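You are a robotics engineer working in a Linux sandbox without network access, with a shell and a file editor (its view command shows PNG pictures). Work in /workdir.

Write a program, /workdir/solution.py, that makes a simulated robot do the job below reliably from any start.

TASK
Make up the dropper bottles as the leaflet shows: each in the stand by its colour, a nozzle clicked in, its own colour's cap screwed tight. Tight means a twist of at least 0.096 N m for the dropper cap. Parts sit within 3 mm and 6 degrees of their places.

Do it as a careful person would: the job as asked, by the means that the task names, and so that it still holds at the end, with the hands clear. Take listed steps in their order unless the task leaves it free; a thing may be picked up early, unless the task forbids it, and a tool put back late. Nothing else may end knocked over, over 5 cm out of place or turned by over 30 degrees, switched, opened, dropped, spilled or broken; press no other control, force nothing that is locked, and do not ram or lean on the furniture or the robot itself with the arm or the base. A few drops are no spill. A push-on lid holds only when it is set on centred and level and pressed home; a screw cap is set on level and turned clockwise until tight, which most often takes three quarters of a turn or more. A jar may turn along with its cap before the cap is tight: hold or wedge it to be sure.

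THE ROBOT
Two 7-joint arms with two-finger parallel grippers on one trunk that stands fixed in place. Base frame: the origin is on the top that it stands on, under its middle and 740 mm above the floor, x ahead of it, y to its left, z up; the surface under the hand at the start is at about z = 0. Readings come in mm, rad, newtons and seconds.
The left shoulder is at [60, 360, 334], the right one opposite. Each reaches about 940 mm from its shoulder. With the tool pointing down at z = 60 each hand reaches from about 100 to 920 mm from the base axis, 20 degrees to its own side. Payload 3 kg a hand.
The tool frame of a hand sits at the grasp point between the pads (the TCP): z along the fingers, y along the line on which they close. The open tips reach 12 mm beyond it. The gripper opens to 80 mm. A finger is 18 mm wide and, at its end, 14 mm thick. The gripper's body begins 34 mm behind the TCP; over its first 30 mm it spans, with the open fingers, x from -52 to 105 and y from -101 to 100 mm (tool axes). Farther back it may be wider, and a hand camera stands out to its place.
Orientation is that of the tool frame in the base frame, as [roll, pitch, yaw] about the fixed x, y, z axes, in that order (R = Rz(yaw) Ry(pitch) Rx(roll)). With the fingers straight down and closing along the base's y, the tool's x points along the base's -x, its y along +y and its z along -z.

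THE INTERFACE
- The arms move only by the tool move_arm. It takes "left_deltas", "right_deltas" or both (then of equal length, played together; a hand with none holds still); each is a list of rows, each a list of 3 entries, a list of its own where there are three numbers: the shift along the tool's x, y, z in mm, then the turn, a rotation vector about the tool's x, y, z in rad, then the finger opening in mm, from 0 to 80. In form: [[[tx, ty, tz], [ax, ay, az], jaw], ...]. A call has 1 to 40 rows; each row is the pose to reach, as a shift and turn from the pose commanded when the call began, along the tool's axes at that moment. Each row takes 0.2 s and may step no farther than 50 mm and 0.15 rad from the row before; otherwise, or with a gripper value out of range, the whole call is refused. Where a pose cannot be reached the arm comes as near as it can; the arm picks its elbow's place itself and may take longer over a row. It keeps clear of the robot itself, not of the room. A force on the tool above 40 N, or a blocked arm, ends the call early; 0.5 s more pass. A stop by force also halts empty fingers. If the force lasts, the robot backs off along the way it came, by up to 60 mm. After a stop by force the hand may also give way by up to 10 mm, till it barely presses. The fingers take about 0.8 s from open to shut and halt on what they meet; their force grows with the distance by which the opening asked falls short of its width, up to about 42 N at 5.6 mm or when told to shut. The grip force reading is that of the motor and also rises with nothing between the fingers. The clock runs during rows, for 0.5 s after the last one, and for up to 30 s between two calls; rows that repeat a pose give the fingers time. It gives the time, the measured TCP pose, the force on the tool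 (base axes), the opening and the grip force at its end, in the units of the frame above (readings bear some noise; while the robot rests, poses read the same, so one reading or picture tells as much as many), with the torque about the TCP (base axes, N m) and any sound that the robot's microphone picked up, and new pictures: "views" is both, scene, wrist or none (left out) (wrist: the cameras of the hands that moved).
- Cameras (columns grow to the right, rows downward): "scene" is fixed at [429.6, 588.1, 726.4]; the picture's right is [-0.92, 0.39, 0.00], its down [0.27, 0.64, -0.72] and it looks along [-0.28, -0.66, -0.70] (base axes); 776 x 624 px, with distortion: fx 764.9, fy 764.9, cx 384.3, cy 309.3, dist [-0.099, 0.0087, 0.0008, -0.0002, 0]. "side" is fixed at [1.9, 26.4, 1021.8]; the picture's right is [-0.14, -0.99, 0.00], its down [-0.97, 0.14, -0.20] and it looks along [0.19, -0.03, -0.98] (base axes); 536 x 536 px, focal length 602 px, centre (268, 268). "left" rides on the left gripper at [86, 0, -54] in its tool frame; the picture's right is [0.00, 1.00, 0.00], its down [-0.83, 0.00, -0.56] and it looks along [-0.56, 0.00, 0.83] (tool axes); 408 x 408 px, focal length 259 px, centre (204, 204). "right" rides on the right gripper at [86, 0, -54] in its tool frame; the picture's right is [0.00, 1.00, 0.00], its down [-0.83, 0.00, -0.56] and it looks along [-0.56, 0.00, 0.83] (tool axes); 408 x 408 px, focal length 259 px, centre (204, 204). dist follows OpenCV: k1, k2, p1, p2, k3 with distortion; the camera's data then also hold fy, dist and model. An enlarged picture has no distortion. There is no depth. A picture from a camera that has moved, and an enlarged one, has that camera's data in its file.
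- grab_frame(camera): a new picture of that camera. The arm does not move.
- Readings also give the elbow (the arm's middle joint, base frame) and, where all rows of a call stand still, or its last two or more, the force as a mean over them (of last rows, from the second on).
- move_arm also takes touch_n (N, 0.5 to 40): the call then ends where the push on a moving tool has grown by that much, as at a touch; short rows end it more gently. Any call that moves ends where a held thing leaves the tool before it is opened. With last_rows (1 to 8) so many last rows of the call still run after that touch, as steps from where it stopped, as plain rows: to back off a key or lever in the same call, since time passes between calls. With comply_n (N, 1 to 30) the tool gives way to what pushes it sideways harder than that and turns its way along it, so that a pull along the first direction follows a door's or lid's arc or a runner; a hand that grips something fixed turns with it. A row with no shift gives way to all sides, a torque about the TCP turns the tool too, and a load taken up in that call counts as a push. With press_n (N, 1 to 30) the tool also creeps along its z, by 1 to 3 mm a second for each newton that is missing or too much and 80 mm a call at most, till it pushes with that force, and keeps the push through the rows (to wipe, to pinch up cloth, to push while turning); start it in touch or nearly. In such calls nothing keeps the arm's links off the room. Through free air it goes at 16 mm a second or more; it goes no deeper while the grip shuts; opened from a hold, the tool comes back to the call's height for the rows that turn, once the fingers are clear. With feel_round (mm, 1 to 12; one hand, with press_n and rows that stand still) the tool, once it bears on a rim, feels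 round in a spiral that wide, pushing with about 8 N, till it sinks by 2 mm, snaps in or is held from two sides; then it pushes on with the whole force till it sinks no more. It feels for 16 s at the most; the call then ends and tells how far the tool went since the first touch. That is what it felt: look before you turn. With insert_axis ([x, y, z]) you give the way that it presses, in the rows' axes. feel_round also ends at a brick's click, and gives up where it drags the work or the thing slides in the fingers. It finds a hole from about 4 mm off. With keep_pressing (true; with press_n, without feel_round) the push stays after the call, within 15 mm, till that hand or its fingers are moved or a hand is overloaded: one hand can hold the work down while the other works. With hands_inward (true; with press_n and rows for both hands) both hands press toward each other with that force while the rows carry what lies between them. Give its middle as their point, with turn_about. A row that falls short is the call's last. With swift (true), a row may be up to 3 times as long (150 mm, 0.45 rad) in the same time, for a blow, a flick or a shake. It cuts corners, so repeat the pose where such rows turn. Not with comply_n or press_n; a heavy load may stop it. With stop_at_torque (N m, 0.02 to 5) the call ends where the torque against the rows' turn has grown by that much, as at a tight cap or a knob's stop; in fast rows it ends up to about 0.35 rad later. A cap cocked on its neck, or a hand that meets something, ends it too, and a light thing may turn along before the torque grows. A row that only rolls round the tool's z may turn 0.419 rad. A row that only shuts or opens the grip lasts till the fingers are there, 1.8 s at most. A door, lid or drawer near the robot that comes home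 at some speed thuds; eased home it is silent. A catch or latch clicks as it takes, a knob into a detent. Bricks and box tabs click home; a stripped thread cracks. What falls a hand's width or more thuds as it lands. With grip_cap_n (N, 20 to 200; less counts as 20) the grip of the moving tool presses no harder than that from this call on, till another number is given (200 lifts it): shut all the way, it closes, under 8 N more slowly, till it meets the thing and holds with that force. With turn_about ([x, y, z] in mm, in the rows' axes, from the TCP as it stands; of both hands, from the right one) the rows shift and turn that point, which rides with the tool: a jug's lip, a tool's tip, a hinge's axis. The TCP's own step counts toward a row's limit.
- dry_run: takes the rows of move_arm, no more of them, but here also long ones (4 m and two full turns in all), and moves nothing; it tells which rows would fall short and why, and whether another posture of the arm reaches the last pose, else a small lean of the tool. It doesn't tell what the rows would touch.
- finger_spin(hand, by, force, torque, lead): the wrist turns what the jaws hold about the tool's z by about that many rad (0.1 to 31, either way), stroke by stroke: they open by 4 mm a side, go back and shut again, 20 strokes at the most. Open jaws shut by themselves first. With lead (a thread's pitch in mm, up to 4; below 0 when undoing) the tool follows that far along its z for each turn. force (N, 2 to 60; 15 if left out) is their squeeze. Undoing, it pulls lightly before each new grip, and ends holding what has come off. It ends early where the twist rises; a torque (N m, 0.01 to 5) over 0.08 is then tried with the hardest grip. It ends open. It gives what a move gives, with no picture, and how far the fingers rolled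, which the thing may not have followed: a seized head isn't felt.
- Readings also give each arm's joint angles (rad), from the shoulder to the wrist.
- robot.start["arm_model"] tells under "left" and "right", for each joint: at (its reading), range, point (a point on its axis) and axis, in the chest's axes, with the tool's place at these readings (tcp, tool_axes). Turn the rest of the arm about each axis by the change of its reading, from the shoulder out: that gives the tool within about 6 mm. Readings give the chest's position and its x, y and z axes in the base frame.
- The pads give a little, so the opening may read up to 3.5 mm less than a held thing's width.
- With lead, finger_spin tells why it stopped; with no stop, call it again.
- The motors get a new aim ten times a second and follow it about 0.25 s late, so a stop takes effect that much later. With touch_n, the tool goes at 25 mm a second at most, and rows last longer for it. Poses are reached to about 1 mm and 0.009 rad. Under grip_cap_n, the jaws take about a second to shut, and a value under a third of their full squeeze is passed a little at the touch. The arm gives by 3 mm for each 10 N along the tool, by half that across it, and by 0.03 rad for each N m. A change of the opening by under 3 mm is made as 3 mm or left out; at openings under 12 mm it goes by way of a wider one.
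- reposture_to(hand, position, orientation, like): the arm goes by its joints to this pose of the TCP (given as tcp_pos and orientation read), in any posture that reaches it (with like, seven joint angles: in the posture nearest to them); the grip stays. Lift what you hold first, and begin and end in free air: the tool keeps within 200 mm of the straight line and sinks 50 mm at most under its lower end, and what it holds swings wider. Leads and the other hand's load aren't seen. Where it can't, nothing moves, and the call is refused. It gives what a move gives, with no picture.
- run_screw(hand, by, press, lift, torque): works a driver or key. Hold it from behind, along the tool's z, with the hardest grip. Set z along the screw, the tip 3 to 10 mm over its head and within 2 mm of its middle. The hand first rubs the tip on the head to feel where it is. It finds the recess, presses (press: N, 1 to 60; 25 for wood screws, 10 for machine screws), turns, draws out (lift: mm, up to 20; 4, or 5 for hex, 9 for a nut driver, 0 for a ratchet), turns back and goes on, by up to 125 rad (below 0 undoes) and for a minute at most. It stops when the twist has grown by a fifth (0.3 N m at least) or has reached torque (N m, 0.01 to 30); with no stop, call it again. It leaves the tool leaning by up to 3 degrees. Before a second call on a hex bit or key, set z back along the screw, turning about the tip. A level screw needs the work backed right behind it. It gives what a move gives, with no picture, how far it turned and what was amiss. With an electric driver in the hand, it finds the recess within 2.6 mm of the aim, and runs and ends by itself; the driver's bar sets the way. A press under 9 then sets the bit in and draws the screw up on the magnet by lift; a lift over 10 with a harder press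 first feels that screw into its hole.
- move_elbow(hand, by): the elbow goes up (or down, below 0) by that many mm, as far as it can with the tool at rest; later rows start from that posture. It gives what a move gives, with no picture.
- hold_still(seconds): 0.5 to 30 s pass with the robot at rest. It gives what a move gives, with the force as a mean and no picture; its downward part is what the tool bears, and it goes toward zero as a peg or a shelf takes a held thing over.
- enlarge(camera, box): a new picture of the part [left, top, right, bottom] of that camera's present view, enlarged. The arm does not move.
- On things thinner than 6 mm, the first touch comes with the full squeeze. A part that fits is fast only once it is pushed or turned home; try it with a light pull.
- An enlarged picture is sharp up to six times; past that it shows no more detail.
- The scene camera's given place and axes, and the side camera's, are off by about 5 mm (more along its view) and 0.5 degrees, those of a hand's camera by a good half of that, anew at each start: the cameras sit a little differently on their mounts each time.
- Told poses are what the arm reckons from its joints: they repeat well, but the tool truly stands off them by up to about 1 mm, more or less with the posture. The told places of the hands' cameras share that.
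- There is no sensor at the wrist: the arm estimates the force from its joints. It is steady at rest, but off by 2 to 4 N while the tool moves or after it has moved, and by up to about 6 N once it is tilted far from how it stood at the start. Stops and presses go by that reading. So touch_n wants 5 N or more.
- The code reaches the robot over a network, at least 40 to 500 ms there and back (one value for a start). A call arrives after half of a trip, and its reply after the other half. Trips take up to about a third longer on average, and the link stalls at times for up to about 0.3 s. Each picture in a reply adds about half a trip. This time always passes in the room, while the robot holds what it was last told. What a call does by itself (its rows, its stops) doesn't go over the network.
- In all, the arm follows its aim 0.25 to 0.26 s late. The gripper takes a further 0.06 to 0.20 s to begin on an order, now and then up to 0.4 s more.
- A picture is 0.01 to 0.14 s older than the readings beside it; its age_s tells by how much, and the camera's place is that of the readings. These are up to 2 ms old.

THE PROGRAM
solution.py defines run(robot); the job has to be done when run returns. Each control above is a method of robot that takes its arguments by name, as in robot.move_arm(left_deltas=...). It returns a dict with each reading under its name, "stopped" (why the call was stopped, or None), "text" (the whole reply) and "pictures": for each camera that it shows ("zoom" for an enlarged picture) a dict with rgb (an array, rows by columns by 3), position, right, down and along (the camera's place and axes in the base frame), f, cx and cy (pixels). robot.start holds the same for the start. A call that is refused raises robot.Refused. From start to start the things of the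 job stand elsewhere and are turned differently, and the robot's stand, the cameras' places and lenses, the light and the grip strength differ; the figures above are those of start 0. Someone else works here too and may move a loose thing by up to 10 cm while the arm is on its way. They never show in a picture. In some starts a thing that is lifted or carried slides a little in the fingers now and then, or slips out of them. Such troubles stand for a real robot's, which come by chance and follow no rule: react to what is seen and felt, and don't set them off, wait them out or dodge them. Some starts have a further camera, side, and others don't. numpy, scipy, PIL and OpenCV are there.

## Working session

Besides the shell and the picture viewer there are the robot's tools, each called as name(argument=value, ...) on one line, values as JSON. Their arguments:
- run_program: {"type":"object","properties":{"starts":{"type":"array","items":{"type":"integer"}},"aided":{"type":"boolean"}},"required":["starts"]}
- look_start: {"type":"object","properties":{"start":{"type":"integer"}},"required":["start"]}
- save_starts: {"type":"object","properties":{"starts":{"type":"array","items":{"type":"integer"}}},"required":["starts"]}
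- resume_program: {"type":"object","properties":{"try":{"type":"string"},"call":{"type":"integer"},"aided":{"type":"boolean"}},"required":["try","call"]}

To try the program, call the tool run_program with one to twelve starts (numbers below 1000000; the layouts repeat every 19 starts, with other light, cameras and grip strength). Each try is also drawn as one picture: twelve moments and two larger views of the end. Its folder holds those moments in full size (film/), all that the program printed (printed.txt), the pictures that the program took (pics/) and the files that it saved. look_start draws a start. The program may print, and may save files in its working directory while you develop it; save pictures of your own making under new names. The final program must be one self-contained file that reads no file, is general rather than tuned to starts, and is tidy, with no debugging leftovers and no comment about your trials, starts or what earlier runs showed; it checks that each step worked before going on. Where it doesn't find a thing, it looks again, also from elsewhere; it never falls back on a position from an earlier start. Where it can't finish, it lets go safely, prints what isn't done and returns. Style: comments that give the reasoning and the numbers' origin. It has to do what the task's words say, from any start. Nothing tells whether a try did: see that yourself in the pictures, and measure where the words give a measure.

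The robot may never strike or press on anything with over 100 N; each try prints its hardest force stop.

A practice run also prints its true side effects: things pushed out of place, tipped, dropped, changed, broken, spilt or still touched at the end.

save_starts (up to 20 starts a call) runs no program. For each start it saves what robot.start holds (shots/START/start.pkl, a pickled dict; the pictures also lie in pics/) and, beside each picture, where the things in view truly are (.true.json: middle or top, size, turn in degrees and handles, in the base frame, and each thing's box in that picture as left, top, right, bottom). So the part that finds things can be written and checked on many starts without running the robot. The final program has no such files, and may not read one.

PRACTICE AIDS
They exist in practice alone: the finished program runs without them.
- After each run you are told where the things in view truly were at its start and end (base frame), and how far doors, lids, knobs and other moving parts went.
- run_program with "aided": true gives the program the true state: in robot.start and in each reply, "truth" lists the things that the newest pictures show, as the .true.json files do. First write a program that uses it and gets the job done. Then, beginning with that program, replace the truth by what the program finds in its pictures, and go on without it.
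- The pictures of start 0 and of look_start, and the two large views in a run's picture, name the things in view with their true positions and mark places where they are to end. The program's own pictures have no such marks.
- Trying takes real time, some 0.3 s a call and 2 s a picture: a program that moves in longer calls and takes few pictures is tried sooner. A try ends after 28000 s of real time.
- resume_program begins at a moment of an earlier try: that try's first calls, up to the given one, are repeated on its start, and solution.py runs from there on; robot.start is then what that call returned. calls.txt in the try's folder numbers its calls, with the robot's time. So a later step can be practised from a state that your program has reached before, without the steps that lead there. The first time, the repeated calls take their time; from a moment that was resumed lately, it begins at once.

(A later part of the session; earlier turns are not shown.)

```bash
cd /workdir && cat src/p5_find.py
```

```text
# ---------------------------------------------------------------- finding things on the table

CELL = 3.       # side of a cell in the plan of the table
MATCH = 0.55    # the least score of a part: true ones reach 0.6 to 0.95, chance likenesses seldom 0.5
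PLAN = np.stack(np.meshgrid(np.arange(0, 760, CELL), np.arange(-660, 661, CELL), [0.], indexing='ij'), -1)[:, :, 0]


def plans(views, colour, height):
    """Each view's likeness map laid on the plan at that height; masked where the view does not show it."""
    layers = []
    for view in views:
        pixels = view.project(PLAN + (0, 0, height))
        layers.append(np.ma.array(sample(cv2.blur(view.likeness(colour), (5, 5)), pixels), mask=~view.shows(pixels)))
    return np.ma.stack(layers)


def oblong(plan, half, angles):
    """Where an oblong with these half sides stands out most from a rim round it: the contrast, and its pose."""
    reach = int(np.hypot(*half) / CELL) + 8
    cells = CELL * corners(*[np.arange(-reach, reach + 1)] * 2, [0]).reshape(2 * reach + 1, -1, 3)
    best = -1, None
    for angle in angles:
        distance = Block(turn(Z * angle), (*half, 1000)).distance(cells)
        inner, rim = (distance < -2) & (distance > -16), (distance > 3) & (distance < 15)
        scores = cv2.filter2D(plan.astype(np.float32), -1, inner / inner.sum() - rim / rim.sum())
        if scores.max() > best[0]:
            best = scores.max(), shift(*PLAN.reshape(-1, 3)[scores.argmax()]) @ turn(Z * angle)
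    return best


def covered(blocks, margin):
    """The cells of the plan that lie under these blocks or within the margin of them."""
    cells = np.zeros(PLAN.shape[:2], bool)
    for block in blocks:
        cells |= block.distance(PLAN + (0, 0, block.place[2, 3])) < margin
    return cells


def peaks(plan, free, count):
    """The plan's clearest spots of a part's size among the free cells. Stripes of 57 mm or more are none."""
    plan = cv2.GaussianBlur(plan.astype(np.float32), (0, 0), 4 / CELL)
    plan = plan - np.maximum(*(cv2.morphologyEx(plan, cv2.MORPH_OPEN, np.ones(line)) for line in ((1, 25), (25, 1))))
    tops = (plan == cv2.dilate(plan, np.ones((9, 9)))) & (plan > 0.12) & free
    return PLAN[tops][np.argsort(-plan[tops])[:count]]


class Clutter:
    """Whatever else is not bare table, as columns as high as the storage box (159 mm); used like a block."""
    HEIGHT = 165.

    def __init__(self, cells):
        cells = cv2.morphologyEx(cells.astype(np.uint8), cv2.MORPH_OPEN,
                                 cv2.getStructuringElement(cv2.MORPH_ELLIPSE, (19, 19)))
        self.distances = CELL * cv2.distanceTransform(1 - cells, cv2.DIST_L2, 5)

    def distance(self, points):
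        cells = np.clip(np.round((points[..., :2] - PLAN[0, 0, :2]) / CELL), 0, np.array(PLAN.shape[:2]) - 1).astype(int)
        return np.hypot(self.distances[cells[..., 0], cells[..., 1]], np.maximum(points[..., 2] - self.HEIGHT, 0))


def find_leaflet(views):
    """The leaflet, from the strip of table that it hides. It faces the robot; the blue lid is no part of it."""
    plan = (plans(views, 'any', 0) - plans(views, 'blue', 0)).min(0).filled(0) * (np.abs(PLAN[..., 1]) < 540)
    contrast, place = oblong(plan, (100, LEAFLET_HALF), np.radians(np.arange(-24, 25, 1.5)))
    if contrast < 0.3:
        raise Trouble('the leaflet is not to be seen')
    place, _ = fit(views, LEAFLET, place @ shift(-100), reach=12)
    return Thing('leaflet', fit(views, LEAFLET, place, reach=4)[0])


def tints(views, points):
    """For each colour, how much of it the views show at these points."""
    shown = [(view, view.project(points)[view.shows(view.project(points))]) for view in views]
    return np.array([np.concatenate([[0]] + [sample(view.likeness(colour), pixels) for view, pixels in shown
                                             if len(pixels)]).mean() for colour in COLOURS])


def find_stand(views, free, known=None):
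    """The stand, and the colours of its dots along its x. Its oblong fits two ways round; the dots tell which."""
    plan = (plans(views, 'any', STAND_HEIGHT) - plans(views, 'wood', STAND_HEIGHT)).min(0).filled(0) * free
    contrast, place = oblong(plan, STAND_HALF, np.radians(np.arange(0, 180, 3)))
    ways = []
    for way in (place, place @ turn(Z * np.pi)):
        way, _ = fit(views, STAND, way, reach=6)
        dots = np.array([tints(views, carry(way, ring(4, STAND_HEIGHT) + (k * PITCH, DOT_Y, 0))) for k in (-1, 0, 1)])
        ways += [(dots[range(3), [COLOURS.index(colour) for colour in order]].min(), order, way)
                 for order in ([known] if known else itertools.permutations(COLOURS))]
    tint, order, place = max(ways, key=lambda way: way[0])
    if contrast < 0.4 or tint < 0.15:
        raise Trouble('the stand with its three dots is not to be seen')
    return Thing('stand', fit(views, STAND, place)[0]), order


def find_holder(views, free):
    contrast, place = oblong(plans(views, 'wood', HOLDER_HEIGHT).mean(0).filled(0) * free, HOLDER_HALF,
                             np.radians(np.arange(0, 180, 4)))
    return Thing('holder', fit(views, HOLDER, place, reach=5)[0]) if contrast > 0.4 else None


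def resting(kind, spot, level, azimuth, rise):
    """A part's pose with its middle over the spot, its axis along that heading and its lowest point on the level."""
    shape = SHAPES[kind]
    place = turn(Z * azimuth) @ turn(Y * (np.pi / 2 - rise))
    middle = carry(place, shape.middle)
    return shift(spot[0] - middle[0], spot[1] - middle[1], level - carry(place, np.vstack(shape.pieces))[:, 2].min()) @ place


def attitudes(kind, spot, fixtures):
    """The ways in which a part may rest near a spot: lists of poses, each with whether it leans."""
    around, up = np.arange(24) * np.pi / 12, np.pi / 2
    gaps = [(thing.blocks()[0].distance(np.r_[spot[:2], 8]), thing) for thing in fixtures]
    levels = [round(2 * thing.middle[2]) for gap, thing in gaps if gap < 0] + [0] * all(gap > -12 for gap, _ in gaps)
    ways = []
    for level in levels:
        turns = {'bottle': ((around[:6], up), (around, 0)), 'cap': ((around[:12], 0), ([0], up)),
                 'nozzle': ((around, NOZZLE_RISE), ([0], up))}[kind]
        ways += [([resting(kind, spot, level, azimuth, rise) for azimuth in azimuths], False) for azimuths, rise in turns]
    if kind == 'nozzle' and HOLDER_HEIGHT in levels:
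        ways[1] = [resting(kind, spot, HOLDER_HEIGHT - PLUG_LENGTH, 0, up)], False      # its plug in a hole
    if kind != 'bottle' and any(-12 < gap < 20 for gap, _ in gaps):
        ways += [([resting(kind, spot, 0, azimuth, rise) for azimuth in around], True) for rise in (-0.7, 0.2, 0.6)]
    return ways


def spread_of(thing):
    """How far a resting part may be off its guessed pose: x, y, z and the turns about them."""
    if thing.leans:
        return 30, 30, 5, 0.4, 0.4, 1
    return 30, 30, 0.3, 0.005, 0.005, float(thing.kind == 'bottle' or abs(thing.axis[2]) < 0.9)


def paint(view, thing):
    """The likeness map of a part. A bottle has white labels and a white neck."""
    white = view.likeness('white')
    if thing.kind == 'nozzle':
        return white
    return np.maximum(view.likeness(thing.colour), white) if thing.kind == 'bottle' else view.likeness(thing.colour)


def seen_in(views, thing, blocks):
    """The views that show most of a part, those that look most steeply on it first."""
    points = carry(thing.place, np.vstack(thing.shape.pieces)[::13])
    good = [view for view in views if (view.shows(view.project(points)) & ~view.hidden(points, blocks)).mean() > 0.7]
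    return sorted(good, key=lambda view: -unit(view.eye - thing.middle)[2])


def identify(views, kind, colour, spot, fixtures, radius=14):
    """The best pose for such a part near the spot, and its score: the mean of how well area and outline match."""
    blocks = blocks_of(fixtures)
    best = 0, None
    for places, leans in attitudes(kind, spot, fixtures):
        thing = Thing(kind, places[0], colour, leans)
        shown = seen_in(views, thing, blocks if not leans else ())[:3]
        if not shown:
            continue
        matches = sweep(shown[0], paint(shown[0], thing), thing.shape, places, radius)
        for match, place in matches[:2]:
            if match > 0.3:
                place, _ = fit(shown, thing.shape, place, spread_of(thing), 4, blocks)
                area = np.mean([sweep(view, paint(view, thing), thing.shape, [place], 0)[0][0] for view in shown])
                score = (area + support(shown, thing.shape, place, blocks)) / 2 - 0.04 * leans
                best = max(best, (score, Thing(kind, place, colour, leans)), key=lambda pair: pair[0])
    return best


def right_way_round(views, cap):
    """A cap's pose with its z toward the closed end: inside its rim the open end is darker by a third or more."""
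    votes = 0
    for view, end in itertools.product(views, (-1, 1)):
        rim, bore = (view.project(carry(cap.place, ring(radius, end * CAP_HALF))) for radius in (11, 4))
        facing = end * cap.axis @ unit(view.eye - cap.middle - end * CAP_HALF * cap.axis)
        if facing > 0.15 and view.shows(rim).all():
            rim, bore = (np.log(np.median(sample(view.rgb, pixels).max(1)) + 8.) for pixels in (rim, bore))
            DEBUG.append(('end', end, facing, rim - bore))
            votes -= end * facing ** 2 * np.clip(rim - bore - 0.2, -0.2, 0.2)
    return cap.place @ turn(Y * np.pi) if votes < 0 else cap.place


def find_parts(views, free, fixtures, wanted):
    """The loose parts: for each (kind, colour) in wanted the best match that no better one overlaps."""
    found = []
    solid = plans(views, 'any', 14).min(0).filled(0)
    for colour in COLOURS:
        for spot in peaks(solid * plans(views, colour, 14).mean(0).filled(0), free, 4):
            found += [identify(views, kind, colour, spot, fixtures) for kind in ('bottle', 'cap')
                      if (kind, colour) in wanted]
    if ('nozzle', None) in wanted:
        white = np.max([plans(views, 'white', height).mean(0).filled(0) for height in (8, 22)], 0)
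        free = free & ~covered(blocks_of(thing for score, thing in found if score > MATCH), 4)
        found += [identify(views, 'nozzle', None, spot, fixtures) for spot in peaks(white, free, 12)]
    parts, wanted = [], list(wanted)
    for score, thing in sorted(found, key=lambda pair: -pair[0]):
        if thing: DEBUG.append((str(thing), score, thing.middle, thing.axis, thing.leans))
        if (score > MATCH and (thing.kind, thing.colour) in wanted
                and all(block.distance(thing.middle) > 3 for block in blocks_of(parts))):
            wanted.remove((thing.kind, thing.colour))
            if thing.kind == 'cap':
                thing.place = right_way_round(views, thing)
            parts.append(thing)
    return parts


DEBUG = []
STEPS = ('bottle', 'nozzle', 'cap')
# Height of each part's origin over the table when it is in place. A tight cap's rim is 12.8 mm under the mouth.
MOUTH = POCKET_FLOOR + BOTTLE_HEIGHT
SEAT_HEIGHT = {'bottle': POCKET_FLOOR, 'nozzle': MOUTH, 'cap': MOUTH - 12.8 + CAP_HALF}
# The robot's trunk with its foot, and the mounting plates of the arms.
ROBOT = [post(shift(), 58, 0, 120), post(shift(), 40, 0, 1100)] + [Block(shift(20, y), (85, 98, 25), 30) for y in (-360, 360)]


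class Table:
    """What is where, and how many of the steps each colour has had."""

    def __init__(self):
        self.leaflet = self.clutter = self.stand = self.holder = self.dots = None
        self.parts = []
        self.stage = dict.fromkeys(COLOURS, 0)

    @property
    def fixtures(self):
        return [thing for thing in (self.stand, self.holder) if thing]

    def seat(self, kind, colour):
        return self.stand.place @ shift((self.dots.index(colour) - 1) * PITCH, POCKET_Y, SEAT_HEIGHT[kind])

    def fitted(self, colour):
        return [Thing(kind, self.seat(kind, colour), colour) for kind in STEPS[:self.stage[colour]]]

    def things(self, but=None):
        """All things on the table but that part, or but those in the pocket of that colour."""
        fitted = [thing for colour in COLOURS if colour != but for thing in self.fitted(colour)]
        return self.fixtures + fitted + [part for part in self.parts if part is not but]

    def blocks(self, but=None):
        if self.leaflet is None:
            return ROBOT
        return ROBOT + [self.clutter] + blocks_of([self.leaflet] + self.things(but))

    def wanted(self):
        return [(kind, None if kind == 'nozzle' else colour) for colour in COLOURS for kind in STEPS[self.stage[colour]:]]

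    def missing(self, kind, colour):
        """Whether fewer such parts lie about than are still needed."""
        key = kind, None if kind == 'nozzle' else colour
        return sum((part.kind, part.colour) == key for part in self.parts) < self.wanted().count(key)

    def read(self, views):
        """Take everything anew from views of the whole table."""
        leaflet = find_leaflet(views)
        behind = covered([Block(leaflet.place @ shift(200), (200, LEAFLET_HALF, 1))], 8)
        robot = covered(ROBOT + [post(shift(60, y), 80, 0, 330) for y in (-360, 360)], 4)
        free = ~behind & ~robot & (PLAN[..., 0] < leaflet.place[0, 3] + 200)
        self.stand, self.dots = find_stand(views, free, self.dots)
        self.holder = find_holder(views, free)
        # The table shows through the box's walls, so the box counts by its lid.
        cells = (plans(views, 'any', 0).min(0).filled(1) > 0.4) & ~behind & ~robot & ~covered(blocks_of(self.fixtures), 8)
        self.leaflet, self.clutter = leaflet, Clutter(cells | (plans(views, 'blue', 155).min(0).filled(0) > 0.4))
        free &= (self.clutter.distances > 9) & ~covered(self.stand.blocks(), 2)
        before, self.parts = self.parts, find_parts(views, free, self.fixtures, self.wanted())
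        for k, part in enumerate(self.parts):   # what has not moved keeps its pose, which may come from a closer look
            for old in before:
                along = part.axis @ old.axis
                if (str(old) == str(part) and np.linalg.norm(old.middle - part.middle) < 2.5
                        and (abs(along) if part.kind == 'cap' else along) > 0.99):
                    self.parts[k] = old
```

```bash
cd /workdir && cat src/p6_plan.py
```

```text
# ---------------------------------------------------------------- planning

STANDOFF = 90.      # a straight approach along the fingers begins this far back
SKIM = 1.           # the fingertips stay this far over what a part lies on
LIFT = 40.          # enough to clear the stand, the holder and whatever lies beside the part
# A part is put in by a grasp from the top along its axis: the TCP's height in the part's frame, and the width there.
# The fingertips end 0.8 mm over the nozzle's flange, at the cap's middle, and 16 mm over the stand for a bottle.
TOP_GRASP = {'nozzle': (FLANGE_HEIGHT + TIP + 0.8, 2 * NOZZLE_RADIUS), 'cap': (13.5, 2 * CAP_RADIUS),
             'bottle': (50., 2 * BOTTLE_HALF)}
# A lying part is taken by its lower end, to leave the top to the other hand: the height that the fingers stay under
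# in the part's frame, how deep they reach beside the axis, the width there, and the slants that keep the hands apart.
END_GRASP = {'nozzle': (-1, 6, 2 * PLUG_RADIUS, (0, -0.27)), 'cap': (-1, 12, 2 * CAP_RADIUS, (0, -0.25, -0.45)),
             'bottle': (28, 12, 2 * BOTTLE_HALF, (0, -0.3))}
# How far over its seat a part hovers, so that it does not hide the seat, and where it is about to go in.
HOVER = {'bottle': 70., 'nozzle': 35., 'cap': 60.}
ENTRY = {'bottle': 27., 'nozzle': 13., 'cap': 17.}

# use: 'fit' if the part can be put in with this grasp, 'give' if it can be handed over, 'move' if only set down again.
# hold: the tool's pose in the part's frame.
Grasp = namedtuple('Grasp', 'use hold width opening cost')
Way = namedtuple('Way', 'arm grasp joints cost')


def top_hold(kind, roll, pitch=0.):
    return shift(z=TOP_GRASP[kind][0]) @ turn(Z * roll) @ turn(Y * (np.pi + pitch))


def rolls(kind):
    return np.linspace(0, 2 * np.pi, 4 if kind == 'bottle' else 24, endpoint=False)


def lowest(part):
    return carry(part.place, np.vstack(part.shape.pieces))[:, 2].min()


def skimming(tool, level):
    """The tool pose, drawn back along the fingers if their tips would come too near that level."""
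    tips = tool[2, 3] + TIP * tool[2, 2] - FINGER_HALF * abs(tool[2, 0])
    return tool @ shift(z=min(tips - level - SKIM, 0) / abs(tool[2, 2]))


def pinch(part, height, azimuth, lean):
    """A tool pose over that point of a part's axis, with the fingers closing along the azimuth and leaning across it."""
    tool = shift(*carry(part.place, (0, 0, height))) @ turn(Z * (azimuth - np.pi / 2)) @ turn(Y * (np.pi + lean))
    return skimming(tool @ shift(z=-4), lowest(part))


def grasps(part):
    """All grasps of a part as it rests, whether or not there is room for them."""
    kind, found = part.kind, []
    azimuth, rise = np.arctan2(part.axis[1], part.axis[0]), np.arcsin(np.clip(part.axis[2], -1, 1))
    if rise > 1.4:
        for roll, pitch in itertools.product(rolls(kind), np.arange(-3, 4) * 0.25 if kind == 'bottle' else [0]):
            found.append(('fit', top_hold(kind, roll, pitch), TOP_GRASP[kind][1], 4 * abs(pitch)))
    elif rise < -1.4 and kind == 'cap':
        found += [('give', turn(Y * np.pi) @ top_hold(kind, roll), 2 * CAP_RADIUS, 0) for roll in rolls(kind)]
    elif not part.leans:
        limit, depth, width, slants = END_GRASP[kind]
        for slant in slants:
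            height = limit - FINGER_HALF / np.cos(slant) - depth * abs(np.tan(slant))
            tool = pinch(part, height, azimuth + np.pi / 2, slant - rise)
            found.append(('give', inverse(part.place) @ tool, width, 6 * abs(slant)))
    # To be moved out of a tight spot, a part may be pinched across, lengthwise or, if it is a nozzle, in between.
    points = carry(part.place, np.vstack(part.shape.pieces))
    skews = np.arange(12) * np.pi / 6 if kind == 'nozzle' or abs(rise) > 1.4 else np.arange(4) * np.pi / 2
    for skew, lean, aside in itertools.product(skews, (-0.4, -0.2, 0, 0.2, 0.4), (-4, 0, 4)):
        if kind != 'bottle' or abs(rise) < 0.2:
            tool = pinch(part, 2 if kind == 'nozzle' else part.shape.middle[2], azimuth + np.pi / 2 + skew, lean)
            x, y, _ = carry(inverse(tool @ shift(aside)), points).T
            y = y[np.abs(x) < FINGER_HALF + 1.5]
            if len(y) and np.ptp(y) < 60:
                tool = tool @ shift(aside, (y.min() + y.max()) / 2)
                cost = 3 * abs(np.sin(skew)) + 2 * abs(lean) + abs(aside) / 8
                found.append(('move', inverse(part.place) @ tool, np.ptp(y), cost))
    return [Grasp(use, hold, width, width + play, cost + extra)
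            for use, hold, width, cost in found for play, extra in ((12, 0), (6, 1.5))]


def hand_room(tools, openings, blocks):
    """Room round the fingers and round the rest of the hand. The fingertips may skim the table."""
    fingers, hand = placed(tools, finger_points(openings)), placed(tools, HAND_POINTS)
    return (np.where(fingers[..., 2].min(1) > SKIM / 2, clearance(fingers, blocks), -1),
            np.minimum(clearance(hand, blocks), hand[..., 2].min(1)))


def arm_room(arm, joints, blocks):
    balls, radii = arm.chain.balls(joints)
    return np.minimum(clearance(balls, blocks, radii), (balls[..., 2] - radii).min(1))


def postures(arm, paths, openings, blocks):
    """For short paths of tool poses (path, pose): the joints at the last pose and a cost, infinite if it can't be done.

    The fingers need 1.5 mm, since they go where things were measured closely; hand and arm need 4 mm.
    """
    paths = np.asarray(paths)
    openings = np.broadcast_to(openings, len(paths))
    joints, costs = np.zeros((len(paths), 7)), np.zeros(len(paths))
    for step in range(paths.shape[1]):
        alive = np.isfinite(costs)
        if alive.any():
            fingers, hand = hand_room(paths[alive, step], openings[alive], blocks)
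            tight = 6 * (1 - np.minimum(fingers, 6) / 6) + 4 * (1 - np.minimum(hand, 16) / 16)
            costs[alive] = np.where((fingers > 1.5) & (hand > 4), np.maximum(costs[alive], tight), np.inf)
    strain = np.zeros(len(paths))
    for step in range(paths.shape[1]):
        alive = np.isfinite(costs)
        if alive.any():
            found, reached = arm.chain.solve(paths[alive, step], joints[alive] if step else None)
            spare = np.minimum(found - arm.chain.low, arm.chain.high - found).min(1)
            strain[alive] = np.maximum(strain[alive], 5 * (1 - spare / 0.35))
            costs[alive] += np.where(reached & (spare > 0.08) & (arm_room(arm, found, blocks) > 4), 0, np.inf)
            joints[alive] = found
    return joints, costs + strain


def approach_path(tool, lift=LIFT):
    return [tool, shift(z=lift) @ tool, tool @ shift(z=-20), tool @ shift(z=-50), tool @ shift(z=-STANDOFF)]


def ways_to_take(arm, part, uses, blocks):
    """The grasps for these uses that the arm has room for."""
    options = [grasp for grasp in grasps(part) if grasp.use in uses]
    if not options:
        return []
    joints, costs = postures(arm, [approach_path(part.place @ grasp.hold) for grasp in options],
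                             [grasp.opening for grasp in options], blocks)
    return [Way(arm, grasp, posture, cost + grasp.cost + 0.2 * np.abs(posture - arm.home).max())
            for grasp, posture, cost in zip(options, joints, costs) if np.isfinite(cost)]


def ways_to_seat(arm, kind, hold, seat, blocks):
    """For each turn of the part about its seat's axis: its pose there, the joints as it hovers, and the cost."""
    places = [seat @ turn(Z * roll) for roll in rolls(kind)]
    paths = [[tool, tool @ shift(z=-60), shift(z=ENTRY[kind]) @ tool, shift(z=HOVER[kind]) @ tool]
             for tool in places @ hold]
    return (places, *postures(arm, paths, TOP_GRASP[kind][1] + 14, blocks))


def meeting(giver, taker, near, blocks):
    """Where to hand the giver's load over: both postures and the taker's hold.

    The hands lean toward each other by the same angle. Low is best, since a part that slips then does not roll far.
    """
    part, hold = giver.load
    behind = -hold[:3, 2]
    rise = np.pi / 2 - angle_between(behind, Z) / 2
    spin = turn(-Z * np.arctan2(behind[1], behind[0]))          # brings the giver to the part's upper side
    hand = np.arctan2(behind[1], behind[0])
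    # Crossed fingers straighten a nozzle both ways; thicker parts leave room only for parallel ones.
    crossed = part.kind == 'nozzle' or behind[2] < -0.9
    if behind[2] < -0.9:
        hand = np.arctan2(hold[1, 0], hold[0, 0])
        spin = turn(-Z * hand)
    holds = [top_hold(part.kind, hand + roll) for roll in ((np.pi / 2, -np.pi / 2) if crossed else (0,))]
    places = np.array([aimed(spot, heading(taker.side * np.pi / 2 + skew, rise), Z) @ spin
                       for spot in corners((270, 330, 390), np.arange(-280, 281, 70), (110, 160, 230, 320))
                       for skew in (-0.5, 0, 0.5)])
    giving, costs = postures(giver, (places @ hold)[:, None], giver.opening + 8, blocks + [taker.base])
    costs += places[:, 2, 3] / 25 + sum(np.linalg.norm(places[:, :2, 3] - spot[:2], axis=1) for spot in near) / 150
    best = np.argsort(costs)[:min(60, np.isfinite(costs).sum())]
    options = []
    for grasp in holds:
        paths = [[tool, tool @ shift(z=-STANDOFF)] for tool in places[best] @ grasp]
        taking, more = postures(taker, np.reshape(paths, (-1, 2, 4, 4)), TOP_GRASP[part.kind][1] + 12, blocks + [giver.base])
        # The taker's camera should have the table behind the part, not the pale leaflet, so it had better face the robot.
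        more += (places[best] @ grasp)[:, 0, 0] < -0.5
        options += zip(costs[best] + more, giving[best], taking, [grasp] * len(best))
    if not options or not np.isfinite(min(option[0] for option in options)):
        raise Trouble(f'there is no room to hand the {part} over')
    return min(options, key=lambda option: option[0])[1:]


def free_places(part, blocks):
    """Poses in which a part may be set down as it now rests, turned every way; roomy and near ones first."""
    spots = corners(np.arange(220, 461, 30), np.arange(-390, 391, 30), [10])
    low, high = (clearance(spots[:, None] + (0, 0, z), blocks, enough=150.) for z in (0, 60))
    costs = np.maximum(70 - low, 0) / 8 + (150 - high) / 20 + np.linalg.norm(spots - part.middle, axis=1) / 150
    level = shift(-part.middle[0], -part.middle[1], -lowest(part)) @ part.place
    for spot in spots[low > 45][np.argsort(costs[low > 45])]:
        yield np.array([shift(*spot[:2]) @ turn(Z * angle) @ level for angle in np.arange(8) * np.pi / 4])


def leg(arm, start, end, upright):
    """Postures and tool poses on the way by the joints, in steps that fit a row. upright: an axis to keep vertical."""
    count = int(np.abs(end - start).sum() / 0.1) + 2
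    joints = np.linspace(start, end, count)
    tools = arm.chain.forward(joints)[0]
    if upright is not None:
        for tool in tools:
            tool[:3, :3] = turn(np.cross(tool[:3, :3] @ upright, Z))[:3, :3] @ tool[:3, :3]
    return joints, tools


def route(arm, goal, blocks):
    """The legs of the lowest way to a posture that keeps 25 mm of room, or near its ends as much as those have."""
    ends = np.array([arm.joints, goal])
    tools = arm.chain.forward(ends)[0]
    load, upright = np.zeros((1, 3)), None
    if arm.load:
        part, hold = arm.load
        load = carry(inverse(hold), np.vstack(part.shape.pieces)[::5])
        if part.kind == 'bottle' and min((tool @ inverse(hold))[2, 2] for tool in tools) > 0.95:
            upright = inverse(hold)[:3, 2]      # an open bottle is carried level
    options = []
    for height, by_home in ((0, False), (130, False), (180, False), (250, False), (340, False), (250, True), (0, True)):
        raised, reached = arm.chain.solve([shift(z=max(height - tool[2, 3], 0)) @ tool for tool in tools], ends)
        stops = [ends[0]] + [raised[0]] * bool(reached[0] and height > tools[0, 2, 3] + 10) + [arm.home] * by_home
        stops += [raised[1]] * bool(reached[1] and height > tools[1, 2, 3] + 10) + [goal]
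        legs = [leg(arm, start, end, upright) for start, end in zip(stops, stops[1:])]
        joints, poses = (np.concatenate(column) for column in zip(*legs))
        points = placed(poses, np.vstack([finger_points(arm.opening)[0], HAND_POINTS, load]))
        room = np.min([clearance(points, blocks), points[..., 2].min(1), arm_room(arm, joints, blocks)], 0)
        gone = np.r_[0, np.cumsum(np.linalg.norm(np.diff(points, axis=0), axis=2).max(1))]
        slack = (room - np.minimum(25, np.minimum(room[0] + gone / 8, room[-1] + (gone[-1] - gone) / 8) - 3)).min()
        if slack >= 0:
            return legs, upright is not None
        if room.min() > min(room[0], room[-1], 8) - 1:
            options.append((slack, legs))
    if not options:
        raise Trouble(f'there is no free way for the {arm.name} arm')
    return max(options, key=lambda option: option[0])[1], upright is not None
```

```bash
cd /workdir && for f in dev/log.py dev/collect.py dev/phys.py t_find.py sv.py layouts.py mont.py; do echo "## $f"; cat $f; done; ls v | head -80; ls dev
```

```text
## dev/log.py
import pickle, re
np.set_printoptions(precision=2, suppress=True, linewidth=170)
LOGF = open('log.txt', 'w'); VIEWS = []
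def log(*a): print(*a, file=LOGF, flush=True)
def extra(reply):
    return [l for l in reply['text'].split('\n') if l and not l.startswith(('t:', 'left_', 'right_', 'chest', 'left joints', 'right joints', 'head pan'))]
_call = Arm.call
def call(self, control, **a):
    r = _call(self, control, **a); h = self.name
    if control != 'hold_still' or extra(r):
        opt = {k: v for k, v in a.items() if not k.endswith('deltas') and k not in ('hand', 'position', 'orientation', 'like')}
        log(f"{r['t']:.1f} {h[0]} {control} {opt or ''} p={r[h+'_tcp_pos']} F={r[h+'_contact_force']} M={r[h+'_moment']} w={r[h+'_grip_width']} g={r[h+'_grasp_force']}", extra(r) or "")
    return r
Arm.call = call
NDRAW = [0]
def draw(tag, views, shape=None, place=None, covers=()):
    ims = []
    for v in views:
        im = v.rgb[..., ::-1].copy()
        if shape is not None:
            for p in outline(v, shape, place, covers)[1]: cv2.circle(im, (int(round(p[0])), int(round(p[1]))), 1, (0, 255, 0), -1)
        ims.append(im)
    NDRAW[0] += 1; cv2.imwrite(f'fit{NDRAW[0]:03d}_{tag}.jpg', np.hstack(ims)); return NDRAW[0]
## dev/collect.py
def down(yaw, tilt=0, at=(0,0,0)):
    return shift(*at) @ turn(Z*yaw) @ turn(Y*tilt) @ turn(Y*np.pi)
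def goto(arm, T):
    q, ok = arm.chain.solve([T]); assert ok[0], 'no ik'
    arm.repose(q[0])
def run(robot):
    import time
    R = dict(robot.start); R['whole'] = robot.start['pictures']; D = []
    L, Rt = Arm(robot, 'left', R), Arm(robot, 'right', R)
    for a in (L, Rt): a.move(shift(-20, 0, 400 - a.tool[2, 3]) @ a.tool)
    for a in (L, Rt): goto(a, down(0, .55, (350, a.side*360, 400))); a.calibrate()
    for a in (L, Rt):
        for y, tilt in ((360, .55), (80, .42)):
            goto(a, down(0, tilt, (350, a.side*y, 400))); t = time.time(); v = a.panorama(); log(time.time() - t)
            D.append((a.name, dict(rgb=v.rgb, f=v.focal, cx=v.centre[0]+.5, cy=v.centre[1]+.5), v.camera, a.fingers()))
        goto(a, down(0, .55, (350, a.side*360, 400)))
    pickle.dump(D, open('survey.pkl', 'wb')); pickle.dump(dict(R, pictures=None, whole=None), open('readings.pkl', 'wb'))
## dev/phys.py
def down(yaw, tilt=0, at=(0,0,0)):
    return shift(*at) @ turn(Z*yaw) @ turn(Y*tilt) @ turn(Y*np.pi)
def goto(arm, T):
    q, ok = arm.chain.solve([T]); assert ok[0], 'no ik'
    arm.repose(q[0]); log('   q', q[0], 'got', arm.joints - q[0])
def tableof(v): return [np.median(c) for c in (v.light, v.green, v.warm)]
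def lying(kind, xy, az):
    h, rise = NOZZLE_LIES if kind == 'nozzle' else (13, 0)
    T = aimed((0, 0, h), heading(az, rise), Z); m = carry(T, SHAPES[kind].middle)
    return shift(xy[0]-m[0], xy[1]-m[1]) @ T
def colour_of(v, p, table):
    u = v.project(np.array(p, float)).astype(int); sl = np.s_[max(u[1]-60,0):u[1]+60, max(u[0]-60,0):u[0]+60]
    return max(COLOURS, key=lambda c: likeness(v, c, table)[sl].sum())
def best(arm, poses):
    q, ok = arm.chain.solve(poses); cost = np.abs(q[:, 6] + 0.785*1) + 100*~ok
    return poses[int(cost.argmin())]
def run(robot):
    R = dict(robot.start); R['whole'] = robot.start['pictures']
    L, Rt = Arm(robot, 'left', R), Arm(robot, 'right', R)
    T = robot.start['truth']; T = T['things'] if isinstance(T, dict) else T
    near = lambda name, xy: min((t for t in T if t['name'] == name), key=lambda t: np.hypot(t['centre'][0]-xy[0], t['centre'][1]-xy[1]))
    for a in (L, Rt):
        a.move(shift(-20, 0, 400 - a.tool[2, 3]) @ a.tool)
    for a in (L, Rt):
        goto(a, down(0, .3, (330, a.side*400, 400))); a.calibrate(); log(a.mount[:3, 3] - MOUNT[:3, 3])
    table = tableof(Rt.look()); log('table', table)
    st = near('bottle stand', (0, 0)); S = shift(*st['centre'][:2]) @ turn(Z*np.radians(st['yaw']))
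    goto(L, down(-.5, 0, (*st['centre'][:2], 200)))
    v = L.look(carry(S, (0, 0, 20)), 125); S, sup = fit([v], STAND, S, reach=5); log('stand', S[:3, 3], rotation_of(S), sup, draw('stand', [v], STAND, S))
    v = L.look()
    bs = [t for t in T if t['name'] == 'paint bottle']
    goto(L, down(0, 0.5, (360, 130, 350))); v = L.look()
    b = max(bs, key=lambda t: sample(cv2.blur(likeness(v, 'red', table), (15, 15)), v.project(np.array([t['centre']], float)))[0]); log(b)
    goto(L, down(0, 0, (330, 450, 400))); L, Rt = Rt, L
    B = shift(*b['centre'][:2]) @ turn(Z*np.radians(b['yaw']))
    G = best(L, [B @ down(k*np.pi/2, 0, (0, 0, 50)) for k in range(4)]); g = inverse(B) @ G
    goto(L, shift(z=130) @ G); L.grip(52)
    v = L.look(carry(B, BOTTLE.middle), 55); col = colour_of(v, carry(B, (0, 0, 45)), table)
    B, sup = fit([v], BOTTLE, B, reach=4); log('bottle', col, B[:3, 3], sup, draw('bottle', [v], BOTTLE, B))
    G = B @ g; L.settle(shift(z=45) @ G); L.move(G, 12); L.grip(0, 25)
    L.move(shift(z=90) @ G, 15)
    held = L.tool @ inverse(g); v = L.look(carry(held, (0, 0, 45)), 45)
    held, sup = fit([v], BOTTLE, held, (3, 3, 3, .05, .05, .05), 2); log('held', (inverse(L.tool) @ held)[:3], sup, draw('heldb', [v], BOTTLE, held))
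    P = S @ shift((COLOURS.index(col) - 1)*PITCH, POCKET_Y)
    G2 = min((P @ turn(Z*k*np.pi/2) @ g for k in range(4)), key=lambda t: apart(L.tool, t)[1])
    L.move(shift(z=90) @ G2, 30); L.settle(shift(z=31) @ G2)
    L.play(L.line(shift(z=-2) @ G2, 4), touch_n=8); L.rest(); log('floor', L.tool[2, 3] - 50, L.force)
    L.grip(44); L.move(shift(z=70) @ L.tool, 20)
    Bp = P @ shift(z=POCKET_FLOOR); v1 = L.look(carry(Bp, (0, 0, 55)), 35); L.move(shift(0, 0, 20) @ L.tool @ turn(Z*1.0)); v2 = L.look(carry(Bp, (0, 0, 55)), 35)
    Bp, sup = fit([v1, v2], NECK, Bp, (5, 5, 10, 0, 0, 0), 3); log('neck', Bp[:3, 3] - P[:3, 3], sup, draw('neck', [v1, v2], NECK, Bp))
    L.move(shift(z=150) @ L.tool); goto(L, down(0, 0, (330, -400, 400))); L, Rt = Rt, L

    def fetch(kind, name, xy):
        t = near(name, xy) if len(xy) == 2 else dict(centre=xy); sh = SHAPES[kind]
        goto(Rt, down(0, 0, (*t['centre'][:2], 130)))
        v = Rt.look(np.array(t['centre'], float), 45); c = 'white' if kind == 'nozzle' else colour_of(v, t['centre'], table)
        m = sweep(v, likeness(v, c, table), sh, [lying(kind, t['centre'], a) for a in np.arange(24)*np.pi/12], 10)
        N, sup = fit([v], sh, m[0][1]); log(kind, c, [round(x[0], 2) for x in m[:4]], N[:3, 3], N[:3, 2], sup, draw(kind, [v], sh, N))
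        if kind == 'cap':
            # which end is open: look from both ends
            vs = []
            for s in (1, -1):
                G = aimed(N[:3, 3] + (0, 0, 70), -Z, s*N[:3, 2]); goto(Rt, G); v = Rt.look(N[:3, 3], 30); vs.append(v)
                p = v.project(carry(N, ring(5, s*CAP_HALF))); log('end', s, sample(v.light, p).mean())
            draw('ends', vs, sh, N)
            if sample(vs[0].light, vs[0].project(carry(N, ring(5, CAP_HALF)))).mean() < sample(vs[1].light, vs[1].project(carry(N, ring(5, -CAP_HALF)))).mean(): N = N @ turn(X*np.pi)
            g = aimed((4, 0, -10), -X, -Z)
        else: g = aimed((4.5, 0, -10), -X, -Z)
        G = N @ g; goto(Rt, G @ shift(z=-100)); Rt.grip(36 if kind == 'cap' else 24); vs = [Rt.look(carry(N, sh.middle), 30)]
        Rt.move(G @ shift(z=-45)); vs.append(Rt.look(carry(N, sh.middle), 28))
        if fit(vs[1:], sh, N)[1] < .6:
            Rt.move(G @ shift(z=-120)); v = Rt.look()
            m = sweep(v, likeness(v, c, table), sh, [lying(kind, N[:3, 3], a) for a in np.arange(24)*np.pi/12], 110)
            return fetch(kind, name, carry(m[0][1], sh.middle))
        N2, sup = fit(vs, sh, N); log('refit', N2[:3, 3] - N[:3, 3], sup, draw(kind, vs, sh, N2)); N = N2
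        G = N @ g; Rt.settle(G @ shift(z=-16)); Rt.settle(G); Rt.grip(0, 25); g = inverse(N) @ Rt.tool
        Rt.move(shift(z=120) @ G, 20); draw('giver', [Rt.look(carry(Rt.tool, (0, 0, 4)), 30)], sh, Rt.tool @ inverse(g))
        Rt.move(shift(z=200) @ Rt.tool)
        goto(Rt, aimed((330, -10, 330), (0, 1, -1), (0, -1, -1)))
        N = Rt.tool @ inverse(g); depth = FLANGE_HEIGHT + TIP + .3 if kind == 'nozzle' else 18
        log('N', N[:3])
        return N, depth, sh
    def take(N, depth, sh, x, opening):
        G = aimed(N[:3, 3] + depth*N[:3, 2], -N[:3, 2], x)
        goto(L, G @ shift(z=-110)); L.grip(opening + 20); vs = [L.look(carry(N, sh.middle), 30)]
        L.move(G @ shift(z=-45)); vs.append(L.look(carry(N, sh.middle), 26))
        N2, sup = fit(vs, sh, N, (3, 3, 3, .1, .1, .1), 3, Rt.fingers()); log('offered', (inverse(N) @ N2)[:3, 2:].T, sup, draw('offer', vs, sh, N2, Rt.fingers())); N = N2
        G = aimed(N[:3, 3] + depth*N[:3, 2], -N[:3, 2], x); L.grip(opening)
        L.settle(G @ shift(z=-12)); L.settle(G); draw('taken', [L.look(carry(N, sh.middle), 30)], sh, N); L.grip(0, 25); log('both', Rt.force, Rt.opening)
        Rt.grip(opening + 4); g = inverse(N) @ L.tool
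        L.move(L.tool @ shift(z=-70), 15)
        goto(Rt, down(0, 0, (330, -400, 400)))
        G = best(L, [shift(0, 0, 200) @ Bp @ down(k*np.pi/2) for k in range(4)]); goto(L, G)
        N = L.tool @ inverse(g); v = L.look(carry(N, sh.middle), 26)
        N2, sup = fit([v], sh, N, (2, .3, 2, .02, .1, 0), 2, axes=L.tool[:3, :3]); log('inhand', (inverse(L.tool) @ N2)[:3, 2:].T, sup, draw('inhand', [v], sh, N2))
        return inverse(N2) @ L.tool
    def over(g, z):
        N = L.tool @ inverse(g)
        return aimed(Bp[:3, 3] + (0, 0, BOTTLE_HEIGHT + z), Z, N[:3, 0]) @ g
    N, depth, sh = fetch('nozzle', 'dropper nozzle', (413, -217))
    g = take(N, depth, sh, (-1, 0, 0), 20)
    L.settle(over(g, 30)); v = L.look(carry(Bp, (0, 0, 75)), 25); B2, sup = fit([v], NECK, Bp, (3, 3, 0, 0, 0, 0), 2); log('neck', B2[:3, 3] - Bp[:3, 3], sup, draw('neck', [v], NECK, B2))
    L.settle(over(g, 10))
    for k in range(24):
        L.play([shift(z=-2) @ L.tool]); L.rest(); log('  z', (L.tool @ inverse(g))[2, 3] - Bp[2, 3] - BOTTLE_HEIGHT, L.force, L.opening)
        if L.force[2] > 32: break
    draw('pressed', [L.look(carry(Bp, (0, 0, 80)), 25)])
    L.move(shift(z=8) @ L.tool, 4); L.grip(24); L.move(shift(z=60) @ L.tool, 20)
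    Nn = Bp @ shift(z=BOTTLE_HEIGHT); v = L.look(carry(Bp, (0, 0, 80)), 25); N2, sup = fit([v], NOZZLE, Nn, (.5, .5, 3, .02, .02, 0), 2); log('seated', N2[:3, 3] - Nn[:3, 3], sup, draw('seated', [v], NOZZLE, N2))
    L.move(shift(z=150) @ L.tool); goto(L, down(0, 0, (330, 400, 400)))
    N, depth, sh = fetch('cap', 'dropper cap', (411, -350))
    g = take(N, 13.5, sh, (0, 1, -1), 34)
    L.settle(over(g, 52)); L.settle(over(g, 25))
    def raw(d, **kw): L.call('move_arm', left_deltas=[[list(d), [0, 0, 0], 0]], **kw); L.rest()
    def zc(): log('  z', (L.tool @ inverse(g))[2, 3] - Bp[2, 3] - BOTTLE_HEIGHT - CAP_HALF, L.force, L.opening)
    L.call('move_arm', left_deltas=[[[0,0,0],[0,0,0],0]]*10, press_n=8, feel_round=3); L.rest(); zc()
    draw('a', [L.look(carry(L.tool, (0, 0, 30)), 30)])
    for k in range(2):
        r = L.call('finger_spin', hand='left', by=12., force=20, torque=0.13, lead=3.); L.rest(); zc()
        draw('b', [L.look(carry(L.tool, (0, 0, 30)), 30)])
    L.jaw = 36; L.move(shift(z=70) @ L.tool, 20); draw('done', [L.look(carry(Bp, (0, 0, 80)), 40)])
## t_find.py
from sv import *
import sys,core
for s in map(int,sys.argv[1:]):
    vs=load(s); t0=time.time(); DEBUG.clear(); T=Table(); T.read(vs)
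    print('==',s,round(time.time()-t0,1),len(T.parts),end=' ')
    for p in T.parts:
        t=min(tr(s,p.kind),key=lambda t:np.linalg.norm(t['centre']-p.middle)); e=np.linalg.norm(t['centre']-p.middle); tilt=np.degrees(np.arccos(p.axis[2]))
        if e>2.5 or abs(tilt-t['tilt'])>4 or p.leans: print('|',p,round(e,1),round(tilt),t['tilt'],p.leans,end=' ')
    print([f'{d[2]:.2f}:{d[3]:.2f}' for d in DEBUG if d[0]=='end'])
    pickle.dump(T,open(f'v/world{s}.pkl','wb'))
## sv.py
import pickle,glob,numpy as np,cv2,time
from core import *
from layouts import truth
np.set_printoptions(precision=2,suppress=True,linewidth=170)
def load(s):
    f=sorted(glob.glob(f'/workdir/runs/*_start{s}/survey.pkl'))[-1]
    vs=[View(p,c,cov) for _,p,c,cov in pickle.load(open(f,'rb'))]
    for v in vs:
        px=v.project(corners(np.arange(150,400,10),np.arange(-450,451,10),[0])); px=px[v.shows(px)]
        v.table=[np.median(sample(c,px)) for c in (v.green,v.warm)]
    return vs
def tr(s,name): return [t for t in truth(s) if name in t['name']]
## layouts.py
import pickle,json,numpy as np,cv2,glob
def truth(s):
    seen={}
    for f in glob.glob(f'/workdir/shots/{s%19}/pics/*.true.json'):
        for t in json.load(open(f))['things']: seen[(t['name'],tuple(t['centre']))]=t
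    return list(seen.values())
if __name__=='__main__':
    ims=[]
    for s in range(19):
        im=np.full((300,480,3),255,np.uint8); P=lambda x,y:(int(240-y*.36),int(285-x*.38))
        for y,r in ((0,55),(360,90),(-360,90)): cv2.circle(im,P(60*(y!=0),y),int(r*.37),(180,180,180),-1)
        for t in truth(s):
            c=np.array(t['centre'][:2]); a=np.radians(t['yaw']); sx,sy=t['size'][:2]
            if t['tilt']>45: sx,sy=t['size'][0],t['size'][2]
            R=np.array([[np.cos(a),-np.sin(a)],[np.sin(a),np.cos(a)]])
            pts=np.array([P(*(c+R@np.array([i*sx/2,j*sy/2]))) for i,j in((1,1),(1,-1),(-1,-1),(-1,1))])
            col={'dropper cap':(0,0,255),'dropper nozzle':(255,0,255),'paint bottle':(0,150,0),'nozzle holder':(0,140,255),'bottle stand':(255,0,0)}.get(t['name'],(0,0,0))
            cv2.polylines(im,[pts],True,col,1,cv2.LINE_AA)
        cv2.putText(im,str(s),(5,20),0,.7,(0,0,0),2); cv2.rectangle(im,(0,0),(479,299),(0,0,0)); ims.append(im)
    ims.append(ims[0]*0)
    cv2.imwrite('v/layouts.png',np.vstack([np.hstack(ims[k:k+4]) for k in range(0,20,4)]))
## mont.py
import sys,cv2,numpy as np,os
out,cols,size=sys.argv[1],int(sys.argv[2]),int(sys.argv[3]); ims=[]
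for f in sys.argv[4:]:
    im=cv2.imread(f); h,w=im.shape[:2]
    parts=[im[:,k:k+h] for k in range(0,w,h)] if w%h==0 else [im]
    for p in parts:
        p=cv2.resize(p,(size,size*p.shape[0]//p.shape[1]),interpolation=cv2.INTER_AREA); c=np.zeros((size,size,3),np.uint8); c[:p.shape[0]]=p[:size]
        cv2.putText(c,os.path.basename(f)[:-4].replace('fit',''),(3,13),0,.45,(0,255,255),1); ims.append(c)
while len(ims)%cols: ims.append(ims[0]*0)
cv2.imwrite(out,np.vstack([np.hstack(ims[i:i+cols]) for i in range(0,len(ims),cols)]))
a.jpg
a.png
b.png
c.png
layouts.png
scene0.png
scene1.png
scene2.png
world0.pkl
world1.pkl
world10.pkl
world11.pkl
world2.pkl
world3.pkl
world4.pkl
world5.pkl
world6.pkl
world7.pkl
world8.pkl
world9.pkl
cap1.py
cap2.py
collect.py
log.py
phys.py
res.py
```

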